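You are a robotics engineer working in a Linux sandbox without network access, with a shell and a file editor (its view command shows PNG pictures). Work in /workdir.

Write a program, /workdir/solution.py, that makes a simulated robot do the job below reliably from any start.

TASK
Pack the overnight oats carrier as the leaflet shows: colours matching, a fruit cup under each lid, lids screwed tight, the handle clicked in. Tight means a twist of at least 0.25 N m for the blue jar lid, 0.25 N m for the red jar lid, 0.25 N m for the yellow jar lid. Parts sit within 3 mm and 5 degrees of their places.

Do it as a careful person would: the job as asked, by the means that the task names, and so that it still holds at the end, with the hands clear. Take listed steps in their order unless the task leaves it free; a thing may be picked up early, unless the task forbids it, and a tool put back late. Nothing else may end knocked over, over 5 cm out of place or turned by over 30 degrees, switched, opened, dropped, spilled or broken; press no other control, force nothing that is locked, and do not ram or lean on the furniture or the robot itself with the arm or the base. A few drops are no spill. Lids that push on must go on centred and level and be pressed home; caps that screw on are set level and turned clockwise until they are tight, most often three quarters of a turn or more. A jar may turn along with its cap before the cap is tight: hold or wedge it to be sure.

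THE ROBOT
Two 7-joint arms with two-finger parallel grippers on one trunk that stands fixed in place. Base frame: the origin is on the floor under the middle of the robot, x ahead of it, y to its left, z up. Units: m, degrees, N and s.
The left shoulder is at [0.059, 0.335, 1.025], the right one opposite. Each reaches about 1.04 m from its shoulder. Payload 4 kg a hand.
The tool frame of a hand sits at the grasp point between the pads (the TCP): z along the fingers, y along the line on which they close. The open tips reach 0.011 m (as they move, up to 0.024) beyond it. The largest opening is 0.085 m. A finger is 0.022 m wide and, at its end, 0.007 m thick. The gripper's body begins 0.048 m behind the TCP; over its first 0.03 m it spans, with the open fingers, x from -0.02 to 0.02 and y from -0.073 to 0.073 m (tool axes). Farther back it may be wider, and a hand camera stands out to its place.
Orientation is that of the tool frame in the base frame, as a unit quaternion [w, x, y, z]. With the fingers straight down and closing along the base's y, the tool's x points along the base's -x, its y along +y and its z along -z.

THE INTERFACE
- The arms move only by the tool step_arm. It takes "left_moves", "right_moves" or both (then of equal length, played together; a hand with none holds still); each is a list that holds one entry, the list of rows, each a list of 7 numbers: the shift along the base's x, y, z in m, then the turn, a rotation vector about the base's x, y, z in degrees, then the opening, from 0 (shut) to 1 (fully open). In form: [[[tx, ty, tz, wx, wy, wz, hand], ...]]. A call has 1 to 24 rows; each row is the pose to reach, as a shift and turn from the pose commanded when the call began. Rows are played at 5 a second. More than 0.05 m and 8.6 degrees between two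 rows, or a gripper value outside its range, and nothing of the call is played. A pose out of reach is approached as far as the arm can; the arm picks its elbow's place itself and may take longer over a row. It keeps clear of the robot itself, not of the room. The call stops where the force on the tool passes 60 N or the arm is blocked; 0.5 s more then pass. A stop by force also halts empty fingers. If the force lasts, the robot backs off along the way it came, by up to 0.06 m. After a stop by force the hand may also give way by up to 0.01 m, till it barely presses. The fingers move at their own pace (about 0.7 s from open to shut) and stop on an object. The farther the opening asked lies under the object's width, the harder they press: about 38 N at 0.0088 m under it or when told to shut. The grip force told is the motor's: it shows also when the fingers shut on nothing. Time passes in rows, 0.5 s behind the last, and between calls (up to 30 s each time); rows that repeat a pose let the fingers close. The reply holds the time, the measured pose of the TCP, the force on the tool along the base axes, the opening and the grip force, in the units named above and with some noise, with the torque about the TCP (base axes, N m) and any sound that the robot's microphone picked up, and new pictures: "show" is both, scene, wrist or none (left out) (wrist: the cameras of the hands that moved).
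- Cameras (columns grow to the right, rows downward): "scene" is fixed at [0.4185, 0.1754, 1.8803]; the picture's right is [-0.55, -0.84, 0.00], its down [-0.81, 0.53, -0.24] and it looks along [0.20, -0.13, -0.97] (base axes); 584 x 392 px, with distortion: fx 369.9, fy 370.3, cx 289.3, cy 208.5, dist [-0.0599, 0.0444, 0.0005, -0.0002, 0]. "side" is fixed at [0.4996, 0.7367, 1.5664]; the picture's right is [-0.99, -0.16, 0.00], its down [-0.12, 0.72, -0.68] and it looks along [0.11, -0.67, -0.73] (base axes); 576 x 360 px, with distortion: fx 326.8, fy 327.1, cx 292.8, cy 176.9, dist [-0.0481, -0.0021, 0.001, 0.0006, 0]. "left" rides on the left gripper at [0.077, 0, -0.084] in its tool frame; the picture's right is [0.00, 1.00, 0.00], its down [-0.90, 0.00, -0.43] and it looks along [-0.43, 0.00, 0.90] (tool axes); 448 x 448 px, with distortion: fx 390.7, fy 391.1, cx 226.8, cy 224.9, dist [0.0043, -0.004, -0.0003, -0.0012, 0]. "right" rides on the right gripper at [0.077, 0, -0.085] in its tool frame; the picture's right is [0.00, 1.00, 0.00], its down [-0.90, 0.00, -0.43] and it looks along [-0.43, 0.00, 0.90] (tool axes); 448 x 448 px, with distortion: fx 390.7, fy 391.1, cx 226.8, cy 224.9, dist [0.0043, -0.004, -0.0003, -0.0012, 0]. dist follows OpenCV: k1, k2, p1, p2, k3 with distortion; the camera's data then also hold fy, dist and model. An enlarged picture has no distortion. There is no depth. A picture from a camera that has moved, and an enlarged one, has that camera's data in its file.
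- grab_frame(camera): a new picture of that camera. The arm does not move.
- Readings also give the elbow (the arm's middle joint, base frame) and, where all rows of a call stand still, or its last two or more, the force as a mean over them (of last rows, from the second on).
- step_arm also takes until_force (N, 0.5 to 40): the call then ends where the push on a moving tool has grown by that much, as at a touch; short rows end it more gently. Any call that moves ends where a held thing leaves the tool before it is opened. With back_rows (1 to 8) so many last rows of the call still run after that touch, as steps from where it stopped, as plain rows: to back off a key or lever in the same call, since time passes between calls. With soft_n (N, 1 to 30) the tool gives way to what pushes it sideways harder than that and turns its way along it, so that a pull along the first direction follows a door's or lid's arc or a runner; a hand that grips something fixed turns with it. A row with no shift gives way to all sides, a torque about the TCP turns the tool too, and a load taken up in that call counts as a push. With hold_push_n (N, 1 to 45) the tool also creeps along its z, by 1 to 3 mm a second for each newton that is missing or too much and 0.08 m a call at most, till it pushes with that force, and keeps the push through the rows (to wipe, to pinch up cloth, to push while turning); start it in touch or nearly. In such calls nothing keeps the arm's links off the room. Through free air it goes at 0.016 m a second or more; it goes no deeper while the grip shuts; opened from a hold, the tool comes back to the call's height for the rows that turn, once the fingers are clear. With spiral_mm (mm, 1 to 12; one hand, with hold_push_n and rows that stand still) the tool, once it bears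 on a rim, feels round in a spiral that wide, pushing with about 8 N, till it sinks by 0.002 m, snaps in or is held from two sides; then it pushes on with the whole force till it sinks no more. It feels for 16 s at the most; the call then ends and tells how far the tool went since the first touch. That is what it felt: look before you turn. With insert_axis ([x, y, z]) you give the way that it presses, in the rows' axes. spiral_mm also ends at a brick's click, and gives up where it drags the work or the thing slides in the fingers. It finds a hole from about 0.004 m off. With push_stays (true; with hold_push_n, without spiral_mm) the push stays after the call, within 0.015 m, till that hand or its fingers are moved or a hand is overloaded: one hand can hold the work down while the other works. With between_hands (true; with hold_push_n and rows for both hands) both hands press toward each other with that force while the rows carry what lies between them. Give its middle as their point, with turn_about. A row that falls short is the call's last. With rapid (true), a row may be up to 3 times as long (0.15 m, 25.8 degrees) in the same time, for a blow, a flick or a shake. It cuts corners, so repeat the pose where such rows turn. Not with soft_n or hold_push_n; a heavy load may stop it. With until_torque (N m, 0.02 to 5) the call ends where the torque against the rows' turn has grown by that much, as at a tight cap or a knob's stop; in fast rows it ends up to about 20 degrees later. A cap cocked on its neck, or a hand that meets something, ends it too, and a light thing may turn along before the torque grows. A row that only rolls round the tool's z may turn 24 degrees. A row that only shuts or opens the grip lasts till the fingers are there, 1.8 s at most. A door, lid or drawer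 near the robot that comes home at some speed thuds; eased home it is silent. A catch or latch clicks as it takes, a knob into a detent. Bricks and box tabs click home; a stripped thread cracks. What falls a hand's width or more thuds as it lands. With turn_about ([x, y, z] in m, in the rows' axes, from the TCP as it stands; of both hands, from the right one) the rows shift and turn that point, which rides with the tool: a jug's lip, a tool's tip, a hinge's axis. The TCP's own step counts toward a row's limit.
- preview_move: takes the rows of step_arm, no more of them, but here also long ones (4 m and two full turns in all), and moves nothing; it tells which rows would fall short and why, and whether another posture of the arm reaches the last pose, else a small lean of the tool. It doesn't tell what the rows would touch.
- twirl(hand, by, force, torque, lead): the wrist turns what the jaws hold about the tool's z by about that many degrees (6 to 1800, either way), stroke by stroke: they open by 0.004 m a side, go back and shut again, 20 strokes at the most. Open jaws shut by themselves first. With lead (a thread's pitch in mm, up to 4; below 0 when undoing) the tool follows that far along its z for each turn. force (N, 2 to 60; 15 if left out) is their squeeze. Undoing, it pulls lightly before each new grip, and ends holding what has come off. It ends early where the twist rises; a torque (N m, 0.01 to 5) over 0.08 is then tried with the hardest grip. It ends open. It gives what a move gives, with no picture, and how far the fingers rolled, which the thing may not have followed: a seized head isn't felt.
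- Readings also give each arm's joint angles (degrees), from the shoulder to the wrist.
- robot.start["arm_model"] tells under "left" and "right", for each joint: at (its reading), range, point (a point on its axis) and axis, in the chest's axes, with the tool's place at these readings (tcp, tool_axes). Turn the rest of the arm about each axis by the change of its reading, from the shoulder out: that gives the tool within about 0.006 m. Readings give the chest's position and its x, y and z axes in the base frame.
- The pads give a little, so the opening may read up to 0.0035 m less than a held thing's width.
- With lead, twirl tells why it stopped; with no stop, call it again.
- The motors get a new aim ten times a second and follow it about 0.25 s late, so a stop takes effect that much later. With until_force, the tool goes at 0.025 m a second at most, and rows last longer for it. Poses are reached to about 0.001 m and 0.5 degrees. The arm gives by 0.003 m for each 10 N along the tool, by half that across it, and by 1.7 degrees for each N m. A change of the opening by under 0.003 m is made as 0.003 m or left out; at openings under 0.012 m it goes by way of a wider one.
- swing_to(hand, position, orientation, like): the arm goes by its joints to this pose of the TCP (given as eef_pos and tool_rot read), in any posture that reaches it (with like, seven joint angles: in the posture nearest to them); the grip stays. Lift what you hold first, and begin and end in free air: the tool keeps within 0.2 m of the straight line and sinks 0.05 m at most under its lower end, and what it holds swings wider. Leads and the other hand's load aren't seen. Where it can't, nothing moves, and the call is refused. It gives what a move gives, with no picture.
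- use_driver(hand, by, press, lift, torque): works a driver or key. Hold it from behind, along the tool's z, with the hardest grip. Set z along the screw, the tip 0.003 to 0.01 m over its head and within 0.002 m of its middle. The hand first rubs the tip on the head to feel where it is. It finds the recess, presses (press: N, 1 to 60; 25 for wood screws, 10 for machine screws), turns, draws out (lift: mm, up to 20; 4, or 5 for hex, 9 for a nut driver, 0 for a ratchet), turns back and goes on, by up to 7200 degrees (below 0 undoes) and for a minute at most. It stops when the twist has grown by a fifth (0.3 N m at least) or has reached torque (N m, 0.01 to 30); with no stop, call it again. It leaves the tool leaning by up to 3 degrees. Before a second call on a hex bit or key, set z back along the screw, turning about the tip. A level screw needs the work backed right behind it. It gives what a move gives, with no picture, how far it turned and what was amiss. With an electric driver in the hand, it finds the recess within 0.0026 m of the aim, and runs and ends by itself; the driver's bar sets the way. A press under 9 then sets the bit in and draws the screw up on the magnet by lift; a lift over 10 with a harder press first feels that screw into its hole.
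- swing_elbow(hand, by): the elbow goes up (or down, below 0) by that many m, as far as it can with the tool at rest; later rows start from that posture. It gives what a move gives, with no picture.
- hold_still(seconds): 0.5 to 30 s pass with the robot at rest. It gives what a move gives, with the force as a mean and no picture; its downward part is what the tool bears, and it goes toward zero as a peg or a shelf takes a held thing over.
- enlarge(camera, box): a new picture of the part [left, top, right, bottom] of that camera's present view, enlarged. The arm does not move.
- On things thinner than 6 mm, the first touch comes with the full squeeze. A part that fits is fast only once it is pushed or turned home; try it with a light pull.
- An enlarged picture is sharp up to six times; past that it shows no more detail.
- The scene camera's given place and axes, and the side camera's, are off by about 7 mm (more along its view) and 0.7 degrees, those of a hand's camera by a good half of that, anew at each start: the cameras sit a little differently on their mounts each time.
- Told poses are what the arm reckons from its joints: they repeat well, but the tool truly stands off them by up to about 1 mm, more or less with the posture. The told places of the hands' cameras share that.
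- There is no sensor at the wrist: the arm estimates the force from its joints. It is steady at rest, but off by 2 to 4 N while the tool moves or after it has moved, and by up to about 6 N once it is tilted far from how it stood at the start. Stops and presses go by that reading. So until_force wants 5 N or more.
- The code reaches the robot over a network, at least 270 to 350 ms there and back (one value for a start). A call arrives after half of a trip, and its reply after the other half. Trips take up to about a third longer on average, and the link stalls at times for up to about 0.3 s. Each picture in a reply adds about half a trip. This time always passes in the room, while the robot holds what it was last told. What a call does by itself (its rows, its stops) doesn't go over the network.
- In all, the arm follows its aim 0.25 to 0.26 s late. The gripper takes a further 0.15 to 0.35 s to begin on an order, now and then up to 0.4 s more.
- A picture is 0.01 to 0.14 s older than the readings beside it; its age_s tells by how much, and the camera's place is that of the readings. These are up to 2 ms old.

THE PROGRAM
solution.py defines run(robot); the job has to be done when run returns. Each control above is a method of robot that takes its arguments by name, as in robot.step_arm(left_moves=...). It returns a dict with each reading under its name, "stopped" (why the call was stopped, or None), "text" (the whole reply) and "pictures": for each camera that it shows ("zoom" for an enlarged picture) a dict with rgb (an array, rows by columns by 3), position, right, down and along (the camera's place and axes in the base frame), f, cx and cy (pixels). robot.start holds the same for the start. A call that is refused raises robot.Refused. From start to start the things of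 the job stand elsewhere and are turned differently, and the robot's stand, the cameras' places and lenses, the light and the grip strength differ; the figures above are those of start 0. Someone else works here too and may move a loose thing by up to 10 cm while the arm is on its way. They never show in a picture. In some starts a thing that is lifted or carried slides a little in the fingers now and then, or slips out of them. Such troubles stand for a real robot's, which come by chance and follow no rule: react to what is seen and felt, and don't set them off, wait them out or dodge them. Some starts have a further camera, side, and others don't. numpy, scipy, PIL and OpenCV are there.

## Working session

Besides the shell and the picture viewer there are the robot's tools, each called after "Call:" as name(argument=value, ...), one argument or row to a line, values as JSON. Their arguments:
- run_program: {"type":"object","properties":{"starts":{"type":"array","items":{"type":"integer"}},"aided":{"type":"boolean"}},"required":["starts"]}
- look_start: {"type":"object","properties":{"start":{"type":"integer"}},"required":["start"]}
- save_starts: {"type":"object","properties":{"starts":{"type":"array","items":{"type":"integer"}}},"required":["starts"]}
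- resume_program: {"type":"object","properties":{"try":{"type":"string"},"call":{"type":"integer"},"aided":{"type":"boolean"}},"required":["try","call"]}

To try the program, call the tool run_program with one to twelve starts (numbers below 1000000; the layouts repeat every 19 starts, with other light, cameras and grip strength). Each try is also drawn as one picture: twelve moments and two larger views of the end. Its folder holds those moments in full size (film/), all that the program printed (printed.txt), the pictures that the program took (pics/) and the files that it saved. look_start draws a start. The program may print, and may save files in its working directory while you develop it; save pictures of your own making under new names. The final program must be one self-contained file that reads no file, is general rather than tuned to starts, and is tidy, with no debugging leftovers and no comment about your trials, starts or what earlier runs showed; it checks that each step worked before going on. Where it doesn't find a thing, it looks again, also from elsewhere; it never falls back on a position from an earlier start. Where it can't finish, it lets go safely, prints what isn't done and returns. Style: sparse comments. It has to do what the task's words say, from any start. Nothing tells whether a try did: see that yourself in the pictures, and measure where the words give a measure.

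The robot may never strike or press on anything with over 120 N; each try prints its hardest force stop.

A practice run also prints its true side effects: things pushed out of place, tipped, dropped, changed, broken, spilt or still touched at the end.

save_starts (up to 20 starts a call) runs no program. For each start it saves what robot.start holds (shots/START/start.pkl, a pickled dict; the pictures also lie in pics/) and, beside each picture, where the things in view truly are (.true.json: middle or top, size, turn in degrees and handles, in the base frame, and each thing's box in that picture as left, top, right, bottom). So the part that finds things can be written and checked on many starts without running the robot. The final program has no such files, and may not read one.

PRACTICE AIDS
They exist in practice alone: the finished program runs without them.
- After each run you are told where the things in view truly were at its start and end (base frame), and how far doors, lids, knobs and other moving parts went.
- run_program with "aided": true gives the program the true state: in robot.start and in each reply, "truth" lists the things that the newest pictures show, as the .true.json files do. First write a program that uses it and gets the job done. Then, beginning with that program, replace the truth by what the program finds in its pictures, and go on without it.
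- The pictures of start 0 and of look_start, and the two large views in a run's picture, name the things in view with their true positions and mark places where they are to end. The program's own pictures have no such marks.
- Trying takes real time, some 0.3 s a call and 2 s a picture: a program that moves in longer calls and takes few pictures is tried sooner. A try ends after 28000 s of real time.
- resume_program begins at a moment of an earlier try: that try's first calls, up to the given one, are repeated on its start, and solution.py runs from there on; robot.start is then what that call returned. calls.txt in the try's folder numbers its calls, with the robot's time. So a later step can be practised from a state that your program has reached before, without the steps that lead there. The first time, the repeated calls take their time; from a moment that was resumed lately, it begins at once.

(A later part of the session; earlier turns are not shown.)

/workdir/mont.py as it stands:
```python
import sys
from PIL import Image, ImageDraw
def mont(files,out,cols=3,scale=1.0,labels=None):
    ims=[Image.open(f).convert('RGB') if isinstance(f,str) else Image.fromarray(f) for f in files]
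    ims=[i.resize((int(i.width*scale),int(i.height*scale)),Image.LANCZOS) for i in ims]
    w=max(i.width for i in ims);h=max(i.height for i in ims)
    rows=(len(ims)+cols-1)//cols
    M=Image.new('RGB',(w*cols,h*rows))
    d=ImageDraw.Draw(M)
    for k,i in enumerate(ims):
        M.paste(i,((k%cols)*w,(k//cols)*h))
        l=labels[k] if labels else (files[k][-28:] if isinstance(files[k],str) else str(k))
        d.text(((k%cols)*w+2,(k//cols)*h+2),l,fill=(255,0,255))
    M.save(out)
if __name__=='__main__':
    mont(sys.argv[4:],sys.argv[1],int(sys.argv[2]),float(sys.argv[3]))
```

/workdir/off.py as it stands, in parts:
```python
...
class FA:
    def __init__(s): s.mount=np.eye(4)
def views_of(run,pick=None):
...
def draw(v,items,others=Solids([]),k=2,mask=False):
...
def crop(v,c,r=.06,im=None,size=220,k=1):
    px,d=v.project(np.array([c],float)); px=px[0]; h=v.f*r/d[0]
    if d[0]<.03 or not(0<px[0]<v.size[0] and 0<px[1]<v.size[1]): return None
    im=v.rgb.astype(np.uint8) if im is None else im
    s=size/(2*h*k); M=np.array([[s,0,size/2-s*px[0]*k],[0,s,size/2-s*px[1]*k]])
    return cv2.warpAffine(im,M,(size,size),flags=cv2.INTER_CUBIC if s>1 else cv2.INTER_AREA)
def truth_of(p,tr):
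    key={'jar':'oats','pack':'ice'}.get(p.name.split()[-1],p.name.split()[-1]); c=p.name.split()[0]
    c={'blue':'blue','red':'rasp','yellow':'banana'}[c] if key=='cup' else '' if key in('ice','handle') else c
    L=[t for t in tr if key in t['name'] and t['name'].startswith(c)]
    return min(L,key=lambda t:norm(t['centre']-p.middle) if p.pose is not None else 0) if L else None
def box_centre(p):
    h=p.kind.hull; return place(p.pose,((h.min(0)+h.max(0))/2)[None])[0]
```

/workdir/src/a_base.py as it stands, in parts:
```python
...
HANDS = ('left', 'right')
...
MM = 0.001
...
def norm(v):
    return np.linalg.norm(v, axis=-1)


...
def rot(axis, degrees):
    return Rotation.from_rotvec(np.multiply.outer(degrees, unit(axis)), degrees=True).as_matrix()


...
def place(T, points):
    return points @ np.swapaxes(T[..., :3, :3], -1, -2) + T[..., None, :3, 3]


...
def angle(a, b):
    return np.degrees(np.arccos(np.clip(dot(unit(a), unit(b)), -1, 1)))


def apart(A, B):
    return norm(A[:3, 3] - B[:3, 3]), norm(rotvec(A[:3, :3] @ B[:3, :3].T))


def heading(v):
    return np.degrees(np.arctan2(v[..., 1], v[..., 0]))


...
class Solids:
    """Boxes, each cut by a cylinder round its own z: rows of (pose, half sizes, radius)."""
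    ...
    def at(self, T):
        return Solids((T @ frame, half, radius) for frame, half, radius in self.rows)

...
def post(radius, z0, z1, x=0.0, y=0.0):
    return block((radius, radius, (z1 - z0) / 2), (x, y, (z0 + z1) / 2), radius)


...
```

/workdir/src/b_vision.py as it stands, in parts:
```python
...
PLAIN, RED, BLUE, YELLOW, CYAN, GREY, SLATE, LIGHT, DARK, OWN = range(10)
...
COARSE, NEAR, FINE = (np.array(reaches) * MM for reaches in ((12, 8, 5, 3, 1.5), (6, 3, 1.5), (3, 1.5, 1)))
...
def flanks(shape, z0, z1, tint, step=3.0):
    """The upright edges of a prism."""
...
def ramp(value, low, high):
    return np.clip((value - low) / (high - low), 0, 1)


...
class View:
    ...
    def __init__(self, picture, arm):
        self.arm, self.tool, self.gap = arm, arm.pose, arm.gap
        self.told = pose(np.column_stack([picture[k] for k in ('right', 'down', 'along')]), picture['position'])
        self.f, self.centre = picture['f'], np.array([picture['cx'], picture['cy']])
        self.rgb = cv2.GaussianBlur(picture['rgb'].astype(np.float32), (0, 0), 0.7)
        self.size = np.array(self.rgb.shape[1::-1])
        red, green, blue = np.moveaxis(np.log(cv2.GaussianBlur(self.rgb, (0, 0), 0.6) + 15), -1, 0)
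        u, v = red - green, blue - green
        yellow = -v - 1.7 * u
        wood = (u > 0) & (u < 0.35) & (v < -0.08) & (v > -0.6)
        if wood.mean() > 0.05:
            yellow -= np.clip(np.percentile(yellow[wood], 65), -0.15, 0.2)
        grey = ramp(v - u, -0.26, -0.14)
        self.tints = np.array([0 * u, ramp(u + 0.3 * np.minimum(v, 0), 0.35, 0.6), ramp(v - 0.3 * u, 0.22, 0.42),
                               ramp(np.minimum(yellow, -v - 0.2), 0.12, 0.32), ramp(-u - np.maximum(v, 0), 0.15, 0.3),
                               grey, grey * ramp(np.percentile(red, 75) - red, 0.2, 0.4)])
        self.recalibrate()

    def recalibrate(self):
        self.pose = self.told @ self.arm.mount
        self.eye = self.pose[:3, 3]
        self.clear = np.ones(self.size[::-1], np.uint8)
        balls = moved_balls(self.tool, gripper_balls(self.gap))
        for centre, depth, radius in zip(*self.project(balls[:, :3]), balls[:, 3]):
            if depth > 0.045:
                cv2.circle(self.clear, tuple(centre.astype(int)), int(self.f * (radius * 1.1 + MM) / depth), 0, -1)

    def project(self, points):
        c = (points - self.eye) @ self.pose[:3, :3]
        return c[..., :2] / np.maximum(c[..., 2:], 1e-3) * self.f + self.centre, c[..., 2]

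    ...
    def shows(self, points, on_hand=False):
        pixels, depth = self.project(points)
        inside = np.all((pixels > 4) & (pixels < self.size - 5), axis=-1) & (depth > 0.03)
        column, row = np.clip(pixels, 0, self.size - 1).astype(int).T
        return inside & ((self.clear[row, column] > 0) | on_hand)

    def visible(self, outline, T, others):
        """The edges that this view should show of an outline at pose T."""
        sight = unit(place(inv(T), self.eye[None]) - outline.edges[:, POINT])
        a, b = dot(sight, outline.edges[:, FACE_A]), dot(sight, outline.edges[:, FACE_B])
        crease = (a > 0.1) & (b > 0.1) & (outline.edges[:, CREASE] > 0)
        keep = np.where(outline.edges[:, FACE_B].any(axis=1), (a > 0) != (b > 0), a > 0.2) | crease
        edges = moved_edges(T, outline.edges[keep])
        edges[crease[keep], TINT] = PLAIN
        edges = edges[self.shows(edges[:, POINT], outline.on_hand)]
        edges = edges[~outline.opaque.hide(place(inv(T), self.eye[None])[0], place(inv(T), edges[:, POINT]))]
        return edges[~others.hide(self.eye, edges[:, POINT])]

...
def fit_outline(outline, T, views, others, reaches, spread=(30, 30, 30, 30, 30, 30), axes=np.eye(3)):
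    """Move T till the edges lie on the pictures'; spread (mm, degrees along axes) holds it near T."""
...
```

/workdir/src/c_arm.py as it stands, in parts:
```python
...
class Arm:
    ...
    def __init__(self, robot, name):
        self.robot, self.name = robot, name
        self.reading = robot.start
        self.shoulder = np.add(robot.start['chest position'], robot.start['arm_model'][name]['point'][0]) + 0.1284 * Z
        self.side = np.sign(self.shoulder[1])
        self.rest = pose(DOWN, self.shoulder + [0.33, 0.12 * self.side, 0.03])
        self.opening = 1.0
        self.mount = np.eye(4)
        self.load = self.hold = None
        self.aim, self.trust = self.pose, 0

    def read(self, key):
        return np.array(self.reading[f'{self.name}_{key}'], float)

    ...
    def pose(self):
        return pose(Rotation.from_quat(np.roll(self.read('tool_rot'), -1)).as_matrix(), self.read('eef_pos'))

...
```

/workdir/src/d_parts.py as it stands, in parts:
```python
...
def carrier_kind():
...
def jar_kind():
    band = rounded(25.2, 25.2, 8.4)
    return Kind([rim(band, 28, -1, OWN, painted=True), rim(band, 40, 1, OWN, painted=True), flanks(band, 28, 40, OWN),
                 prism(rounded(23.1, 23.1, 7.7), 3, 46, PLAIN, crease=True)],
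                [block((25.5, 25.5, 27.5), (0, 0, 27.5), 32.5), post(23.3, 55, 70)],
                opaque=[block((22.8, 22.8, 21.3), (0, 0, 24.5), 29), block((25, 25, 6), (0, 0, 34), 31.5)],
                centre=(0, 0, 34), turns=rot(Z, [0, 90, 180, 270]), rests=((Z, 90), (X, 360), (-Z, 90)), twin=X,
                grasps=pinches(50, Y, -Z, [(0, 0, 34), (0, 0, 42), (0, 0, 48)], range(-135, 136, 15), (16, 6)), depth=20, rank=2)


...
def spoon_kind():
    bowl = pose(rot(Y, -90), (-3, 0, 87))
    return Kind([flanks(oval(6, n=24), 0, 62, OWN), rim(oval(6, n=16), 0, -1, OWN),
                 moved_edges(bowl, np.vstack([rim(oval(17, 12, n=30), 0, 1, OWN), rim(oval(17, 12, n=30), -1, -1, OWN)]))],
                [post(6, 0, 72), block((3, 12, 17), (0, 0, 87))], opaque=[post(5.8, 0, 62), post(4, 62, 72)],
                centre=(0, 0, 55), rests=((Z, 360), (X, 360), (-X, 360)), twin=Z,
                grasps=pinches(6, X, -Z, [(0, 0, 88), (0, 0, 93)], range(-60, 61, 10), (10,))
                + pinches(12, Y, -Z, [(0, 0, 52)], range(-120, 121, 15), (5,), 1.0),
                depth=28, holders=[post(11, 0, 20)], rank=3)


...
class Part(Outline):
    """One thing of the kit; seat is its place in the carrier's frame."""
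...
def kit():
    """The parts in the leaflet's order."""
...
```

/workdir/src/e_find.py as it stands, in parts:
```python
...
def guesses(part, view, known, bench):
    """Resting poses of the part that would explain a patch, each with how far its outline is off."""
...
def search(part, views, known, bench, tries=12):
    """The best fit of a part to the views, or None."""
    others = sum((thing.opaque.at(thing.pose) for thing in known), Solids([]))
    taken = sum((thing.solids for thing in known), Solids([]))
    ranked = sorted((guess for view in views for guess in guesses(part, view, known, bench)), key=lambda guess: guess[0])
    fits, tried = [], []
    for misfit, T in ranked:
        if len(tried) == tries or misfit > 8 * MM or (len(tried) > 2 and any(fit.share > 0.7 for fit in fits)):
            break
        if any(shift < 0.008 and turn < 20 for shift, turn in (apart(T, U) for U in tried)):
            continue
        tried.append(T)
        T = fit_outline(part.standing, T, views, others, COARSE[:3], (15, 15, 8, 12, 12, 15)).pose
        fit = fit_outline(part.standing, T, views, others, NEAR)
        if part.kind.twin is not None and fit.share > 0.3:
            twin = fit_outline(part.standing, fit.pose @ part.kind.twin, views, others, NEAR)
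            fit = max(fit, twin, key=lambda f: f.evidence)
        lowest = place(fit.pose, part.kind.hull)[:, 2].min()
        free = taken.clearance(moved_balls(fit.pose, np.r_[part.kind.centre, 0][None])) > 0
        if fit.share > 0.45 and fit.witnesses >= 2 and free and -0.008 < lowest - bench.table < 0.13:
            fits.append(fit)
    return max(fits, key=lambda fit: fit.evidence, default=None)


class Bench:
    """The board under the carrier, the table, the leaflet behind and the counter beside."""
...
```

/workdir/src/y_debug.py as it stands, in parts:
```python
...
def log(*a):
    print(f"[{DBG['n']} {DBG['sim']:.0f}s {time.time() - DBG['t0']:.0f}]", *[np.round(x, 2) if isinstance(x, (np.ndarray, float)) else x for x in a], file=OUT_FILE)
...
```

View /workdir/v/a.png

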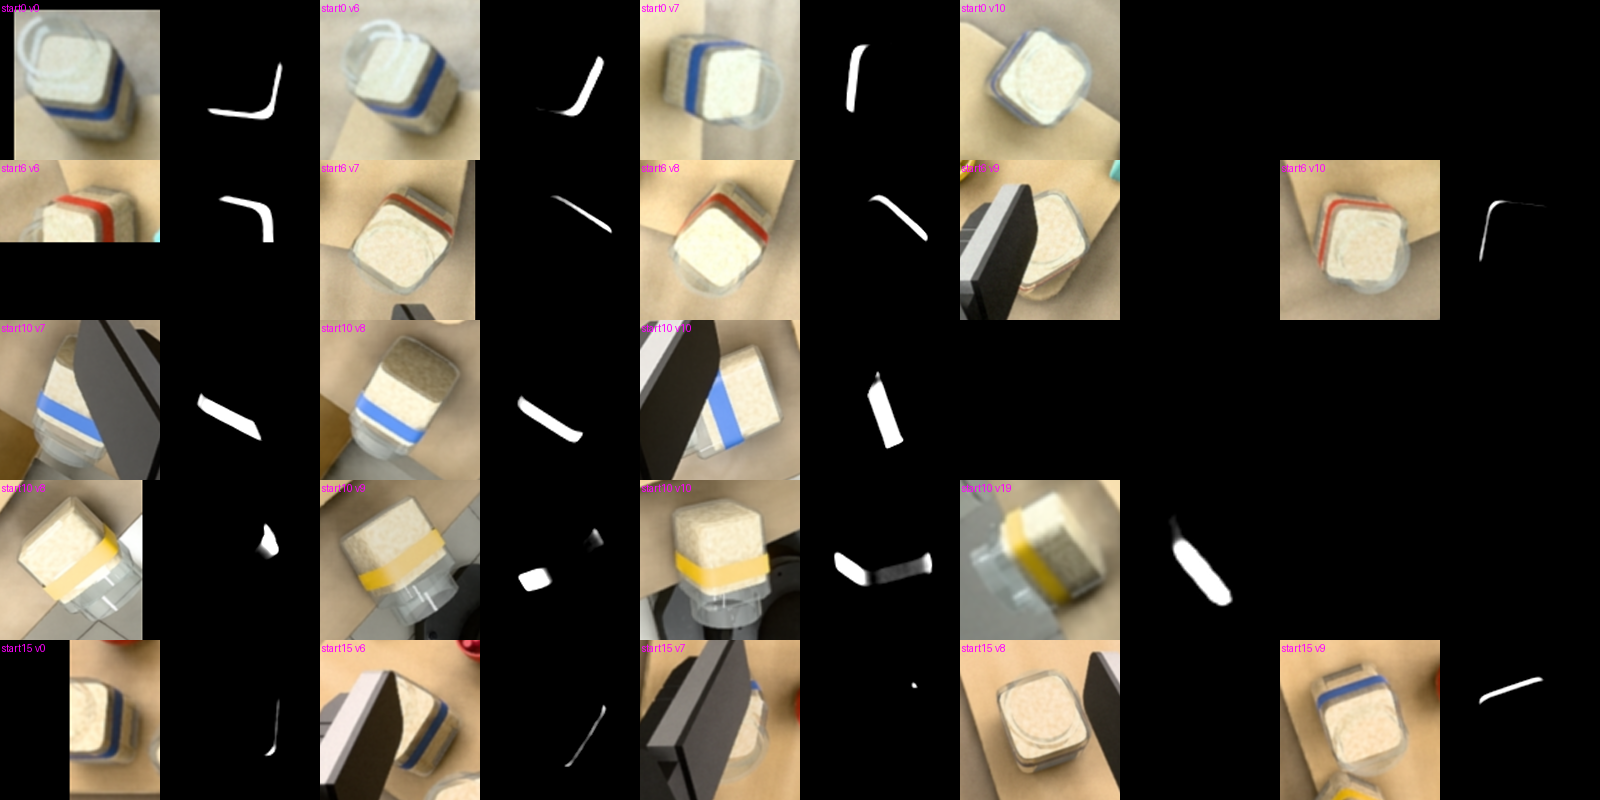

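```bash
cd /workdir && cat > t12.py <<'EOF'
from off import *
for run in ('011_start0','011_start6','011_start10','011_start15'):
    V,arms,tr=views_of(run); c=[x for x in tr if x['name'].startswith('jar carrier')][0]['centre']
    for h in HANDS:
      rows=[]
      for v in V:
        if v.hand!=h: continue
        L=np.log(cv2.GaussianBlur(v.rgb,(0,0),.6)+15); u=L[...,0]-L[...,1]; w=L[...,2]-L[...,1]
        m=cv2.erode(1-v.clear,np.ones((21,21),np.uint8))>0
        g=v.rgb[...,1]
        pts=np.array([(x,c[1]+y,.754) for x in np.linspace(.59,.81,12) for y in np.linspace(-.42,.42,40)]); pts=pts[v.shows(pts)]
        px=v.project(pts)[0].astype(int)
        b=lambda a:np.median(a[px[:,1],px[:,0]]) if len(px)>10 else np.nan
        rows.append([np.median(g[m]),np.median(u[m]),np.median(w[m]),np.median(u[m&(g>90)]),np.median(w[m&(g>90)]),b(g),b(u),b(w),u.mean(),w.mean(),g.mean()])
      print(run,h); print(np.array(rows)[[0,2,4,6,7,8,9]])
EOF
python3 t12.py 2>&1 | grep -v -i warn
```

```text
  return _methods._mean(a, axis=axis, dtype=dtype,
  ret = ret.dtype.type(ret / rcount)
011_start0 left
[[ 52.9   -0.04   0.02  -0.05   0.03 151.38   0.06  -0.19   0.02  -0.12 119.48]
 [ 68.53  -0.02  -0.02  -0.05   0.02 164.48   0.07  -0.22   0.04  -0.14 141.21]
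 [ 46.57  -0.03  -0.01  -0.05   0.03 166.28   0.05  -0.15   0.02  -0.11 144.71]
 [ 73.29  -0.05   0.02  -0.06   0.03 202.43   0.06  -0.19   0.02  -0.1  169.1 ]
 [ 68.09  -0.05   0.02  -0.06   0.03 206.85   0.07  -0.22   0.02  -0.12 174.62]
 [ 75.83  -0.05   0.03  -0.06   0.03 192.52   0.06  -0.21  -0.01  -0.1  147.33]
 [ 60.08  -0.04   0.01  -0.05   0.02 170.04   0.08  -0.24   0.03  -0.14 138.75]]
011_start0 right
[[ 43.78   0.06  -0.09   0.01  -0.01 157.19   0.12  -0.19   0.08  -0.16 126.97]
 [ 48.25   0.04  -0.07   0.    -0.01 173.73   0.11  -0.16   0.09  -0.17 144.32]
 [ 42.     0.05  -0.09   0.01  -0.   168.07   0.13  -0.24   0.07  -0.14 157.26]
 [ 36.58   0.02  -0.04   0.01  -0.02 156.62   0.14  -0.3    0.08  -0.21 126.24]
 [ 30.28   0.04  -0.07   0.02  -0.02 139.84   0.15  -0.32   0.13  -0.22 109.43]
 [ 35.24   0.02  -0.06   0.01  -0.01 178.75   0.12  -0.23   0.1   -0.19 131.54]
 [ 35.91   0.04  -0.07   0.01  -0.02 167.31   0.13  -0.25   0.1   -0.21 127.29]]
011_start6 left
[[ 35.08   0.01  -0.09  -0.01  -0.03 134.27   0.1   -0.23   0.06  -0.17 114.7 ]
 [ 47.4    0.03  -0.1    0.    -0.03 134.87   0.12  -0.26   0.09  -0.19 127.38]
 [ 52.29   0.02  -0.09   0.    -0.04 131.07   0.09  -0.2    0.07  -0.17 130.36]
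 [ 72.89   0.01  -0.07  -0.    -0.03 193.92   0.11  -0.24   0.06  -0.16 165.65]
 [ 31.67   0.02  -0.1   -0.    -0.04 205.03   0.1   -0.22   0.06  -0.16 165.71]
 [ 39.81   0.01  -0.11   0.02  -0.07 230.06   0.08  -0.22   0.05  -0.15 170.58]
 [ 64.39   0.01  -0.09  -0.01  -0.03 155.81   0.12  -0.28   0.08  -0.18 135.97]]
011_start6 right
[[ 44.32   0.07  -0.17   0.02  -0.05 143.19   0.13  -0.24   0.09  -0.21 127.27]
 [ 45.57   0.04  -0.12   0.01  -0.03 137.33   0.12  -0.2    0.11  -0.22 122.24]
 [ 37.44   0.06  -0.15   0.01  -0.04 141.84   0.14  -0.28   0.09  -0.19 134.96]
 [ 36.51   0.03  -0.1    0.02  -0.05 154.21   0.14  -0.32   0.08  -0.21 120.23]
 [ 27.79   0.04  -0.14   0.02  -0.06 143.21   0.14  -0.32   0.11  -0.22 102.92]
 [ 28.79   0.02  -0.09   0.01  -0.04 159.6    0.13  -0.26   0.1   -0.21 129.47]
 [ 23.04   0.04  -0.11   0.02  -0.05 141.1    0.14  -0.28   0.11  -0.24 106.22]]
011_start10 left
[[ 33.5    0.04  -0.12   0.01  -0.02 136.68   0.12  -0.23   0.06  -0.17 119.51]
 [ 36.     0.07  -0.19   0.01  -0.02 132.82   0.13  -0.28   0.08  -0.21 117.27]
 [ 28.54   0.08  -0.13    nan    nan 133.93   0.11  -0.21   0.08  -0.16 127.87]
 [ 33.69   0.03  -0.07   0.01  -0.06 192.46   0.12  -0.22   0.07  -0.14 151.44]
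 [ 41.39   0.02  -0.05   0.01  -0.04 200.49   0.11  -0.21   0.08  -0.17 158.42]
 [ 46.41   0.03  -0.08   0.03  -0.06 219.76   0.11  -0.22   0.06  -0.15 165.79]
 [ 47.76   0.06  -0.14   0.01  -0.02 152.11   0.13  -0.28   0.08  -0.19 128.42]]
011_start10 right
[[ 32.32   0.05  -0.14  -0.02  -0.01 156.54   0.08  -0.18   0.05  -0.16 127.77]
 [ 42.63   0.03  -0.09  -0.03  -0.   152.9    0.07  -0.16   0.05  -0.16 125.14]
 [ 30.08   0.07  -0.19  -0.02  -0.01 139.72   0.1   -0.24   0.04  -0.15 139.71]
 [ 36.86  -0.01  -0.07  -0.02  -0.01 163.58   0.11  -0.28   0.06  -0.19 127.1 ]
 [ 30.87   0.01  -0.1   -0.01  -0.02 161.84   0.11  -0.29   0.11  -0.2  114.31]
 [ 30.13  -0.02  -0.06  -0.02  -0.01 170.19   0.09  -0.23   0.03  -0.17 135.06]
 [ 31.65   0.    -0.08  -0.02  -0.01 148.97   0.1   -0.24   0.07  -0.2  111.97]]
011_start15 left
[[ 42.42   0.07  -0.07   0.05  -0.03 148.87   0.16  -0.24   0.12  -0.2  124.91]
 [ 58.66   0.09  -0.09   0.05  -0.03 141.12   0.17  -0.29   0.13  -0.23 127.33]
 [ 41.67   0.07  -0.09   0.05  -0.03 139.45   0.16  -0.23   0.13  -0.19 121.84]
 [ 55.37   0.06  -0.06   0.05  -0.02 196.35   0.16  -0.25   0.1   -0.16 165.  ]
 [ 36.92   0.06  -0.09   0.04  -0.04 175.11   0.18  -0.29   0.12  -0.18 151.73]
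 [ 65.8    0.06  -0.05   0.05  -0.02 203.06   0.16  -0.24   0.1   -0.16 157.77]
 [ 44.66   0.07  -0.08   0.05  -0.03 155.88   0.18  -0.31   0.14  -0.22 133.52]]
011_start15 right
[[ 38.44   0.04  -0.08   0.01  -0.01 147.86   0.12  -0.2    0.08  -0.18 116.97]
 [ 33.52   0.04  -0.09   0.    -0.03 134.05   0.11  -0.16   0.09  -0.19 105.82]
 [ 30.38   0.04  -0.07   0.01  -0.   123.31   0.13  -0.25   0.06  -0.14 112.48]
 [ 32.52   0.03  -0.08   0.01  -0.02 138.11   0.14  -0.29   0.11  -0.22 106.39]
 [ 26.29   0.05  -0.11   0.02  -0.03 131.75   0.15  -0.32   0.14  -0.26  95.51]
 [ 25.64   0.02  -0.11   0.01  -0.01 141.1    0.12  -0.23   0.1   -0.2  106.24]
 [ 27.81   0.04  -0.09   0.01  -0.02 127.04   0.13  -0.26   0.11  -0.22 102.1 ]]
```

```bash
cd /workdir && python3 - <<'EOF'
import re
s=open('src/b_vision.py').read()
a=s.index("        red, green, blue = np.moveaxis"); b=s.index("    def recalibrate")
s=s[:a]+'''        self.recalibrate()
        red, green, blue = np.moveaxis(np.log(cv2.GaussianBlur(self.rgb, (0, 0), 0.6) + 15), -1, 0)
        metal = (cv2.dilate(self.clear, np.ones((21, 21))) == 0) & (self.rgb[..., 1] > 90)
        if metal.sum() > 100:
            arm.cast = np.clip([np.median((channel - green)[metal]) for channel in (red, blue)], -0.08, 0.08)
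        u, v = red - green - arm.cast[0], blue - green - arm.cast[1]
        grey = ramp(v - u, -0.24, -0.12)
        self.tints = np.array([0 * u, ramp(u + 0.3 * np.minimum(v, 0), 0.25, 0.55), ramp(v, 0.04, 0.3),
                               ramp(-v - np.maximum(1.7 * u, 0.22), 0.07, 0.23), ramp(-u - 2 * np.maximum(v, 0), 0.1, 0.25),
                               grey, grey * ramp(np.percentile(red, 75) - red, 0.2, 0.4)])

'''+s[b:]
open('src/b_vision.py','w').write(s)
s=open('src/c_arm.py').read()
s=s.replace("        self.mount = np.eye(4)\n","        self.mount, self.cast = np.eye(4), np.zeros(2)\n")
open('src/c_arm.py','w').write(s)
s=open('off.py').read()
s=s.replace("s.mount=np.eye(4)","s.mount=np.eye(4); s.cast=np.zeros(2)")
open('off.py','w').write(s)
EOF
cat > t13.py <<'EOF'
from off import *
ims=[];lab=[]
for run,idx in (('011_start0',(6,7,16)),('011_start6',(8,9,17)),('011_start10',(9,10,18)),('011_start15',(6,9,16))):
    V,arms,tr=views_of(run)
    for i in idx:
        v=V[i]; t=v.tints*v.clear
        m=t[RED][...,None]*[255,0,0]+t[BLUE][...,None]*[40,80,255]+t[YELLOW][...,None]*[255,255,0]+t[CYAN][...,None]*[0,255,200]
        ims+=[v.rgb.astype(np.uint8),np.clip(m,0,255).astype(np.uint8)]; lab+=[f'{run} {i}','']
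mont(ims,'v/a.png',6,.6,lab)
EOF
python3 t13.py
```

```text
(no output)
```

View /workdir/v/a.png

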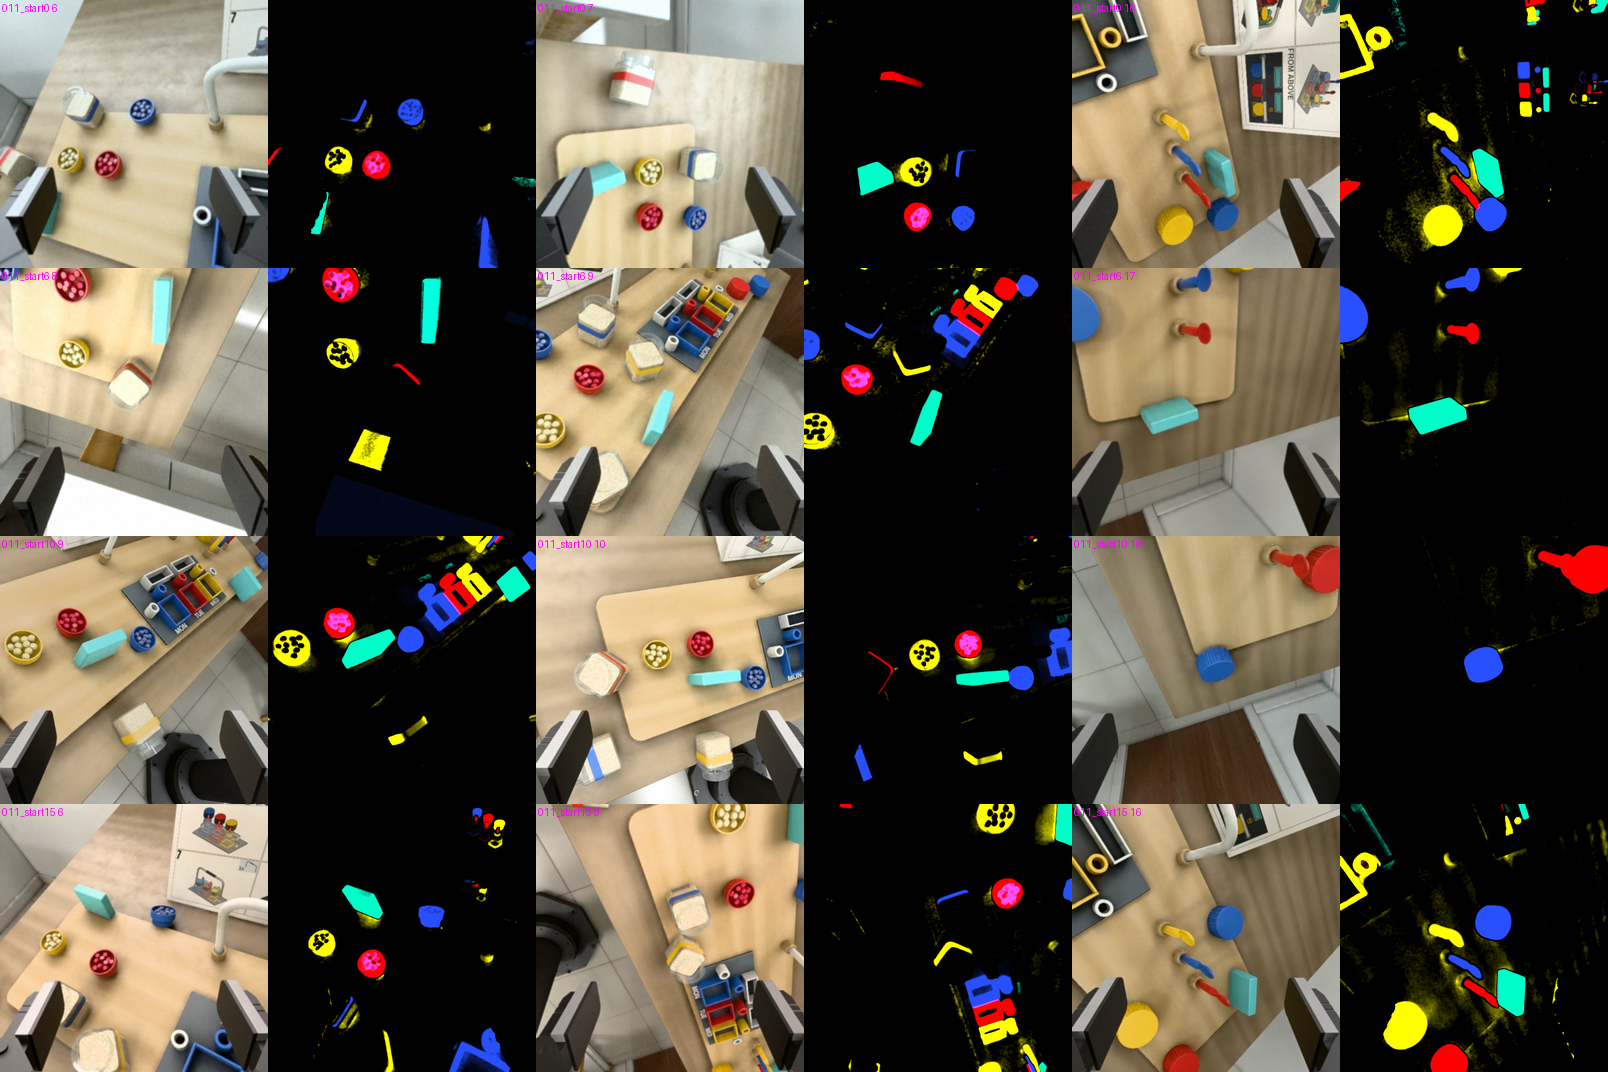

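```bash
cd /workdir && python3 - <<'EOF'
s=open('src/b_vision.py').read()
a=s.index("        grey = ramp(v - u"); b=s.index("    def recalibrate")
s=s[:a]+'''        grey, shade = ramp(v - u, -0.24, -0.12), ramp(self.rgb[..., 1], 180, 90)
        self.tints = np.array([0 * u, ramp(u + 0.3 * np.minimum(v, 0), 0.25, 0.55),
                               ramp(v - np.maximum(u, 0) - 0.06 * shade, 0.04, 0.28),
                               ramp(-v - np.maximum(1.7 * u, 0.22) - 0.25 * shade, 0.06, 0.22),
                               ramp(-u - 2 * np.maximum(v, 0) - 0.15 * shade, 0.08, 0.22),
                               grey, grey * ramp(np.percentile(red, 75) - red, 0.2, 0.4)])

'''+s[b:]
open('src/b_vision.py','w').write(s)
EOF
cat > t14.py <<'EOF'
from off import *
for run in sys.argv[1:]:
    V,arms,tr=views_of(run); V=V[:24]
    c=Part('carrier',carrier_kind()); c.pose=pose(p=np.array([x for x in tr if x['name'].startswith('jar carrier')][0]['centre'])-[0,0,.017]); bench=Bench(c.pose)
    parts=kit(); t0=time.time()
    for p in sorted(parts,key=lambda p:p.kind.rank):
        t=time.time()
        f=search(p,V,[c]+[q for q in parts if q.pose is not None],bench); p.pose=f and f.pose
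        T=truth_of(p,tr)
        if not f: print(run,p.name,'NOT FOUND'); continue
        e=(box_centre(p)-T['centre'])/MM; tl=angle(f.pose[:3,2],Z)
        if 'jar' in p.name or norm(e)>2.5 or abs(tl-T['tilt'])>5 and 'ice' not in p.name: print(run,p.name,f'{f.share:.2f} n {f.found} w {f.witnesses}',e,round(tl),T['tilt'],f'{time.time()-t:.1f}s')
    print(time.time()-t0)
EOF
(python3 t14.py 011_start0 011_start6 > /tmp/a & python3 t14.py 011_start10 011_start15 > /tmp/b; wait; cat /tmp/a /tmp/b)
```

```text
011_start0 blue cup 0.71 n 393.0 w 11 [ 0.59  0.87 -0.59] 5 0 0.8s
011_start0 red cup 0.78 n 283.0 w 8 [ 1.14  0.38 -1.11] 8 0 0.7s
011_start0 yellow cup 0.74 n 251.0 w 6 [ 1.39  1.02 -1.43] 8 0 0.7s
011_start0 blue jar NOT FOUND
011_start0 red jar 0.82 n 161.0 w 4 [0.35 0.79 0.72] 90 89 0.6s
011_start0 yellow jar 0.84 n 321.0 w 7 [-0.26 -0.22  0.39] 89 90 0.8s
16.386024236679077
011_start6 red cup 0.76 n 305.0 w 8 [0.22 0.48 0.06] 7 0 0.7s
011_start6 yellow cup 0.81 n 219.0 w 5 [ 0.71  0.72 -1.26] 12 0 0.7s
011_start6 blue jar 0.82 n 429.0 w 9 [ 0.17 -0.06  0.46] 0 0 1.1s
011_start6 red jar NOT FOUND
011_start6 yellow jar 0.87 n 432.0 w 11 [ 0.2  -0.19  0.36] 0 0 0.8s
16.276238918304443
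011_start10 red cup 0.81 n 272.0 w 7 [-0.48  0.08  0.32] 7 0 0.7s
011_start10 yellow cup 0.83 n 232.0 w 5 [ 0.13  0.24 -1.09] 8 0 0.7s
011_start10 blue jar 0.86 n 106.0 w 3 [-0.98 -0.53  0.54] 91 89 0.6s
011_start10 red jar 0.91 n 231.0 w 4 [-0.14  0.24 -0.23] 27 27 0.8s
011_start10 yellow jar NOT FOUND
18.73084282875061
011_start15 blue cup 0.58 n 320.0 w 8 [1.95 2.79 0.27] 51 32 2.3s
011_start15 yellow cup 0.81 n 215.0 w 5 [ 0.57  0.82 -1.66] 9 0 0.7s
011_start15 blue jar NOT FOUND
011_start15 red jar 0.85 n 148.0 w 4 [0.3  0.65 1.39] 90 89 0.5s
011_start15 yellow jar 0.89 n 372.0 w 8 [-0.24  0.11  0.11] 1 0 0.9s
16.38840889930725
```

```bash
cd /workdir && cat > t15.py <<'EOF'
from off import *
for run,name in (('011_start0','blue jar'),('011_start6','red jar'),('011_start10','yellow jar'),('011_start15','blue jar')):
    V,arms,tr=views_of(run); V=V[:24]
    c=Part('carrier',carrier_kind()); c.pose=pose(p=np.array([x for x in tr if x['name'].startswith('jar carrier')][0]['centre'])-[0,0,.017]); bench=Bench(c.pose)
    parts=kit(); P=[p for p in parts if p.name==name][0]
    for p in sorted(parts,key=lambda p:p.kind.rank):
        if p.tint==P.tint and p.kind.rank<2:
            f=search(p,V,[c]+[q for q in parts if q.pose is not None],bench); p.pose=f and f.pose
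    known=[c]+[q for q in parts if q.pose is not None]
    T=truth_of(P,tr); print(run,T)
    G=sorted(((m,v.index,U) for v in V for m,U in guesses(P,v,known,bench)),key=lambda g:g[0])
    others=sum((t.opaque.at(t.pose) for t in known),Solids([]))
    tried=[]
    for m,i,U in G:
        if any(s<.008 and t<20 for s,t in (apart(U,W) for W in tried)): continue
        tried.append(U)
        if len(tried)>16: break
        W=fit_outline(P,U,V,others,COARSE[:3],(15,15,8,12,12,15)).pose; f=fit_outline(P,W,V,others,NEAR)
        ce=lambda U:(place(U,P.kind.centre[None])[0]-T['centre'])/MM
        print(f' {m/MM:.1f} v{i}',ce(U).round(),round(angle(U[:3,2],Z)),round(heading(U[:3,0])),'->',ce(f.pose).round(),round(angle(f.pose[:3,2],Z)),round(heading(f.pose[:3,0])),f'{f.share:.2f}',f.witnesses)
EOF
python3 t15.py
```

```text
011_start0 {'name': 'blue oats jar', 'centre': [0.807, 0.309, 0.789], 'size': [0.051, 0.051, 0.07], 'yaw': 173.0, 'tilt': 0, 'foot_top_z': [0.754, 0.824]}
 1.4 v19 [ -79. -580.  -10.] 90 -120 -> [ -82. -586.    1.] 90 66 0.27 1
 1.4 v19 [ -79. -580.  -10.] 90 60 -> [ -82. -586.   -1.] 89 71 0.25 1
 2.3 v19 [ -79. -579.  -10.] 90 -105 -> [ -82. -586.    2.] 91 72 0.26 1
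 2.3 v19 [ -79. -579.  -10.] 90 75 -> [ -82. -586.    2.] 89 69 0.27 1
 2.5 v16 [ -84. -634.  -10.] 90 105 -> [ -84. -634.   -8.] 92 -67 0.29 2
 2.5 v16 [ -84. -634.  -10.] 90 -75 -> [ -83. -633.   -9.] 88 -68 0.30 2
 2.7 v16 [ -83. -634.  -10.] 90 120 -> [ -83. -635.  -16.] 92 101 0.28 1
 2.7 v16 [ -83. -634.   -9.] 90 -60 -> [ -83. -633.  -10.] 89 -63 0.26 1
 3.1 v8 [-32.  -9. -10.] 90 75 -> [-33.   4. -24.] 113 -21 0.29 1
 3.1 v8 [-32.  -9. -10.] 90 -105 -> [-36.   3. -22.] 65 -29 0.24 2
 3.4 v8 [-31. -10.  -9.] 90 90 -> [-36.  13. -23.] 109 -33 0.26 0
 3.5 v16 [ -84. -633.  -10.] 90 90 -> [ -86. -628.    1.] 90 151 0.26 1
 3.5 v16 [ -84. -633.  -10.] 90 -90 -> [ -86. -627.    3.] 90 113 0.26 1
 3.6 v19 [ -77. -582.  -10.] 90 -135 -> [ -82. -586.    1.] 91 72 0.25 1
 3.6 v19 [ -77. -582.  -10.] 90 45 -> [ -82. -586.   -2.] 89 74 0.25 1
 3.7 v3 [ 122. -551.  -25.] 90 -180 -> [ 111. -551.  -15.] 105 19 0.20 0
011_start6 {'name': 'red oats jar', 'centre': [0.612, 0.4, 0.789], 'size': [0.051, 0.051, 0.07], 'yaw': -117.0, 'tilt': 0, 'foot_top_z': [0.754, 0.824]}
 1.3 v16 [ 114. -735.  -10.] 90 105 -> [ 111. -727.   -2.] 91 -66 0.22 1
 1.3 v16 [ 114. -735.  -10.] 90 -75 -> [ 111. -727.   -1.] 89 -64 0.21 1
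 1.8 v19 [ 119. -682.  -10.] 90 -120 -> [ 116. -684.   -2.] 87 51 0.21 1
 1.8 v19 [ 119. -682.  -10.] 90 60 -> [ 116. -684.   -3.] 94 49 0.21 1
 2.4 v19 [ 120. -683.  -10.] 90 -135 -> [ 116. -684.   -3.] 87 50 0.21 1
 2.4 v19 [ 120. -683.  -10.] 90 45 -> [ 116. -684.   -3.] 93 49 0.21 1
 2.9 v16 [ 114. -735.  -10.] 90 120 -> [ 111. -727.   -2.] 91 -66 0.22 1
 2.9 v16 [ 114. -735.  -10.] 90 -60 -> [ 111. -727.   -1.] 89 -63 0.21 1
 3.1 v3 [ 332. -294.  -25.] 90 60 -> [ 323. -308.  -11.] 113 -33 0.17 0
 3.1 v3 [ 332. -294.  -25.] 90 -120 -> [ 317. -309.   -7.] 86 -90 0.27 1
 3.2 v3 [ 334. -299.  -25.] 90 -135 -> [ 343. -306.  -22.] 96 143 0.26 0
 3.3 v3 [ 337. -304.  -25.] 90 -150 -> [ 313. -350.   -7.] 109 -6 0.28 2
 3.3 v3 [ 337. -304.  -25.] 90 30 -> [ 323. -303.  -24.] 103 -102 0.14 0
 3.3 v3 [ 338. -328.  -25.] 90 -30 -> [ 323. -322.   -9.] 109 -142 0.26 0
 3.3 v3 [ 338. -328.  -25.] 90 150 -> [ 313. -347.  -13.] 103 -7 0.27 2
 3.4 v19 [ 118. -681.  -10.] 90 -105 -> [ 116. -684.   -2.] 87 51 0.20 1
011_start10 {'name': 'yellow oats jar', 'centre': [0.516, 0.401, 0.765], 'size': [0.051, 0.051, 0.07], 'yaw': -99.0, 'tilt': 89, 'foot_top_z': [0.739, 0.791]}
 0.9 v9 [ 210. -550.   14.] 90 105 -> [ 211. -524.   13.] 81 -78 0.31 3
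 0.9 v9 [ 210. -550.   14.] 90 -75 -> [ 207. -535.   16.] 92 -81 0.28 2
 1.0 v2 [ 206. -534.   14.] 90 -75 -> [ 203. -520.   24.] 90 -86 0.41 7
 1.0 v2 [ 206. -534.   14.] 90 105 -> [ 204. -520.   24.] 90 -82 0.41 8
 1.1 v9 [ 213. -547.   14.] 90 120 -> [ 215. -522.   15.] 75 -81 0.31 3
 1.4 v9 [ 207. -552.   14.] 90 -90 -> [ 203. -544.   14.] 85 -75 0.30 2
 1.8 v9 [ 216. -542.   14.] 90 135 -> [ 216. -523.   19.] 76 -82 0.31 3
 1.8 v9 [ 216. -542.   14.] 90 -45 -> [ 219. -545.   13.] 80 100 0.20 1
 1.9 v2 [ 205. -535.   14.] 90 90 -> [ 204. -520.   24.] 90 -83 0.41 8
 2.1 v9 [ 218. -537.   14.] 90 150 -> [ 216. -525.   18.] 77 -81 0.28 3
 2.1 v9 [ 218. -537.   14.] 90 -30 -> [ 217. -525.   17.] 104 -86 0.27 3
 2.2 v12 [ 194. -528.   14.] 90 60 -> [ 202. -520.   23.] 90 -78 0.41 7
 2.2 v12 [ 194. -528.   14.] 90 -120 -> [ 203. -520.   24.] 90 -81 0.41 7
 2.2 v12 [ 188. -527.   14.] 90 -135 -> [ 203. -520.   24.] 90 -79 0.41 7
 2.2 v12 [ 188. -527.   14.] 90 45 -> [ 191. -518.   24.] 94 -90 0.29 5
 2.3 v15 [ 193. -517.   14.] 90 -120 -> [ 189. -516.   24.] 87 -101 0.34 5
011_start15 {'name': 'blue oats jar', 'centre': [0.625, 0.34, 0.789], 'size': [0.051, 0.051, 0.07], 'yaw': -90.0, 'tilt': 0, 'foot_top_z': [0.754, 0.824]}
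 1.3 v9 [  73. -580.  -10.] 90 15 -> [  77. -590.   -6.] 92 -124 0.10 0
 1.3 v9 [  73. -580.  -10.] 90 -165 -> [  80. -598.  -18.] 101 79 0.08 0
 1.3 v19 [ 104. -511.  -10.] 90 60 -> [ 100. -519.   -1.] 90 -93 0.26 2
 1.3 v19 [ 104. -511.  -10.] 90 -120 -> [ 100. -518.    1.] 89 -30 0.27 2
 1.4 v9 [ 115. -607.  -10.] 90 -45 -> [ 101. -580.    4.] 84 100 0.18 2
 1.4 v9 [ 115. -607.  -10.] 90 135 -> [ 102. -580.    7.] 98 93 0.18 1
 1.7 v9 [  77. -589.  -10.] 90 30 -> [  87. -565.   -0.] 99 -70 0.21 1
 1.7 v9 [  77. -589.  -10.] 90 -150 -> [  88. -567.   -0.] 80 -67 0.23 1
 2.1 v17 [ 112. -521.  -10.] 90 -135 -> [ 108. -528.   -0.] 91 51 0.26 2
 2.1 v17 [ 112. -521.  -10.] 90 45 -> [ 100. -518.   -1.] 90 -104 0.25 2
 2.1 v9 [ 109. -607.  -10.] 90 120 -> [ 100. -571.    1.] 90 104 0.24 2
 2.5 v19 [ 103. -511.  -10.] 90 -105 -> [ 100. -518.    0.] 89 -47 0.27 2
 2.5 v19 [ 103. -511.  -10.] 90 75 -> [ 100. -518.    2.] 90 65 0.26 3
 2.7 v12 [ 301. -371.  -25.] 90 -60 -> [ 303. -374.  -24.] 85 -39 0.21 0
 2.7 v12 [ 301. -371.  -25.] 90 120 -> [ 300. -367.  -28.] 91 -37 0.25 0
 2.7 v16 [  99. -564.  -10.] 90 120 -> [  98. -561.   -6.] 91 109 0.27 2
```

```bash
cd /workdir && python3 - <<'EOF'
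s=open('src/b_vision.py').read()
s=s.replace("(a > 0) != (b > 0), a > 0.2)","(a > 0) != (b > 0), a > 0.27)")
open('src/b_vision.py','w').write(s)
s=open('src/d_parts.py').read()
s=s.replace("flanks(band, 28, 40, OWN),\n                 prism","flanks(band, 28, 40, PLAIN),\n                 prism")
s=s.replace("depth=20, rank=2)","depth=20, rank=3)").replace("holders=[post(11, 0, 20)], rank=3)","holders=[post(11, 0, 20)], rank=2)")
open('src/d_parts.py','w').write(s)
s=open('src/e_find.py').read()
s=s.replace("""        if any(shift < 0.008 and turn < 20 for shift, turn in (apart(T, U) for U in tried)):
            continue
""","""        distances = [apart(T, U) for U in tried]
        if any(shift < 0.008 and turn < 20 for shift, turn in distances) or sum(shift < 0.04 for shift, _ in distances) > tries / 2:
            continue
""")
open('src/e_find.py','w').write(s)
EOF
(python3 t14.py 011_start0 011_start6 > /tmp/a & python3 t14.py 011_start10 011_start15 > /tmp/b; wait; cat /tmp/a /tmp/b)
```

```text
011_start0 blue cup 0.71 n 393.0 w 11 [ 0.59  0.87 -0.59] 5 0 0.8s
011_start0 red cup 0.78 n 283.0 w 8 [ 1.14  0.38 -1.11] 8 0 0.7s
011_start0 yellow cup 0.74 n 251.0 w 6 [ 1.39  1.02 -1.43] 8 0 0.7s
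011_start0 blue jar 0.83 n 139.0 w 4 [1.44 0.59 0.13] 2 0 0.5s
011_start0 red jar 0.85 n 145.0 w 4 [0.55 0.77 0.49] 90 89 0.5s
011_start0 yellow jar 0.85 n 259.0 w 7 [-0.18 -0.18  0.62] 89 90 0.6s
14.912059545516968
011_start6 blue cup 0.68 n 257.0 w 6 [ 0.55  0.29 -0.89] 9 0 1.6s
011_start6 red cup 0.76 n 305.0 w 8 [0.22 0.48 0.06] 7 0 0.7s
011_start6 yellow cup 0.81 n 219.0 w 5 [ 0.71  0.72 -1.26] 12 0 0.7s
011_start6 blue jar 0.89 n 376.0 w 9 [ 0.12 -0.23  0.45] 1 0 0.8s
011_start6 red jar 0.90 n 103.0 w 3 [ 0.05 -0.07  1.05] 1 0 0.5s
011_start6 yellow jar 0.91 n 333.0 w 9 [0.65 0.3  0.47] 2 0 0.9s
15.505207538604736
011_start10 red cup 0.81 n 272.0 w 7 [-0.48  0.08  0.32] 7 0 0.6s
011_start10 yellow cup 0.83 n 232.0 w 5 [ 0.13  0.24 -1.09] 8 0 0.7s
011_start10 blue jar 0.91 n 92.0 w 3 [-1.   -0.53  0.53] 91 89 0.5s
011_start10 red jar 0.92 n 179.0 w 3 [-0.15  0.22 -0.2 ] 27 27 0.6s
011_start10 yellow jar NOT FOUND
17.180700540542603
011_start15 blue cup 0.49 n 310.0 w 6 [ 0.5   1.71 -5.82] 12 32 2.1s
011_start15 yellow cup 0.81 n 215.0 w 5 [ 0.57  0.82 -1.66] 9 0 0.7s
011_start15 blue jar 0.80 n 137.0 w 4 [0.43 0.43 0.19] 1 0 0.5s
011_start15 red jar 0.88 n 126.0 w 4 [0.29 0.64 1.38] 90 89 0.5s
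011_start15 yellow jar 0.93 n 313.0 w 7 [-0.34  0.16  0.1 ] 1 0 0.8s
15.21209716796875
```

```bash
cd /workdir && cat > t16.py <<'EOF'
from off import *
ims=[];lab=[]
parts={p.name:p for p in kit()}
for run,name,tl in (('011_start6','yellow cup',0),('011_start6','red cup',0),('011_start0','blue cup',0),('011_start15','blue cup',32),('011_start10','yellow jar',90)):
    V,arms,tr=views_of(run); P=parts[name]; T=truth_of(P,tr); c=np.array(T['centre']); print(T)
    if tl==0: U=pose(p=c-[0,0,.013]); U=fit_outline(P,U,V,Solids([]),NEAR,(5,5,5,.01,.01,1)).pose
    else:
        best=None
        for yaw in range(0,360,20):
            R=rot(Z,yaw)@rot(Y,tl); f=fit_outline(P,pose(R,c-R@[0,0,.013 if tl<90 else .035]),V,Solids([]),NEAR,(1,1,1,5,5,5))
            if best is None or f.evidence>best.evidence: best=f
        U=best.pose; print(best.share,angle(U[:3,2],Z),best.witnesses)
    n=0
    for v in sorted(V,key=lambda v:norm(v.eye-c)):
        r=.035 if 'cup' in name else .05
        if crop(v,c) is not None and n<6 and v.shows(c[None])[0]:
            big=cv2.resize(v.rgb.astype(np.uint8),None,fx=4,fy=4,interpolation=cv2.INTER_CUBIC)
            n+=1; ims+= [crop(v,c,r,draw(v,[(P,U)],k=3),size=250,k=3)]; lab+=[f'{run[4:]} v{v.index}']
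    while n<6: n+=1; ims+=[np.zeros((250,250,3),np.uint8)]; lab+=['']
mont(ims,'v/a.png',6,1,lab)
EOF
python3 t16.py
```

```text
{'name': 'banana cup', 'centre': [0.709, 0.388, 0.767], 'size': [0.045, 0.045, 0.026], 'yaw': 147.0, 'tilt': 0, 'foot_top_z': [0.754, 0.78]}
{'name': 'raspberry cup', 'centre': [0.72, 0.291, 0.767], 'size': [0.045, 0.045, 0.026], 'yaw': -2.0, 'tilt': 0, 'foot_top_z': [0.754, 0.78]}
{'name': 'blueberry cup', 'centre': [0.811, 0.194, 0.767], 'size': [0.045, 0.045, 0.026], 'yaw': -117.0, 'tilt': 0, 'foot_top_z': [0.754, 0.78]}
{'name': 'blueberry cup', 'centre': [0.835, 0.286, 0.76], 'size': [0.045, 0.045, 0.026], 'yaw': 152.0, 'tilt': 32, 'foot_top_z': [0.733, 0.787]}
0.7594799566630552 31.702148193558866 11
{'name': 'yellow oats jar', 'centre': [0.516, 0.401, 0.765], 'size': [0.051, 0.051, 0.07], 'yaw': -99.0, 'tilt': 89, 'foot_top_z': [0.739, 0.791]}
0.8176020408163265 89.22037782381834 3
```

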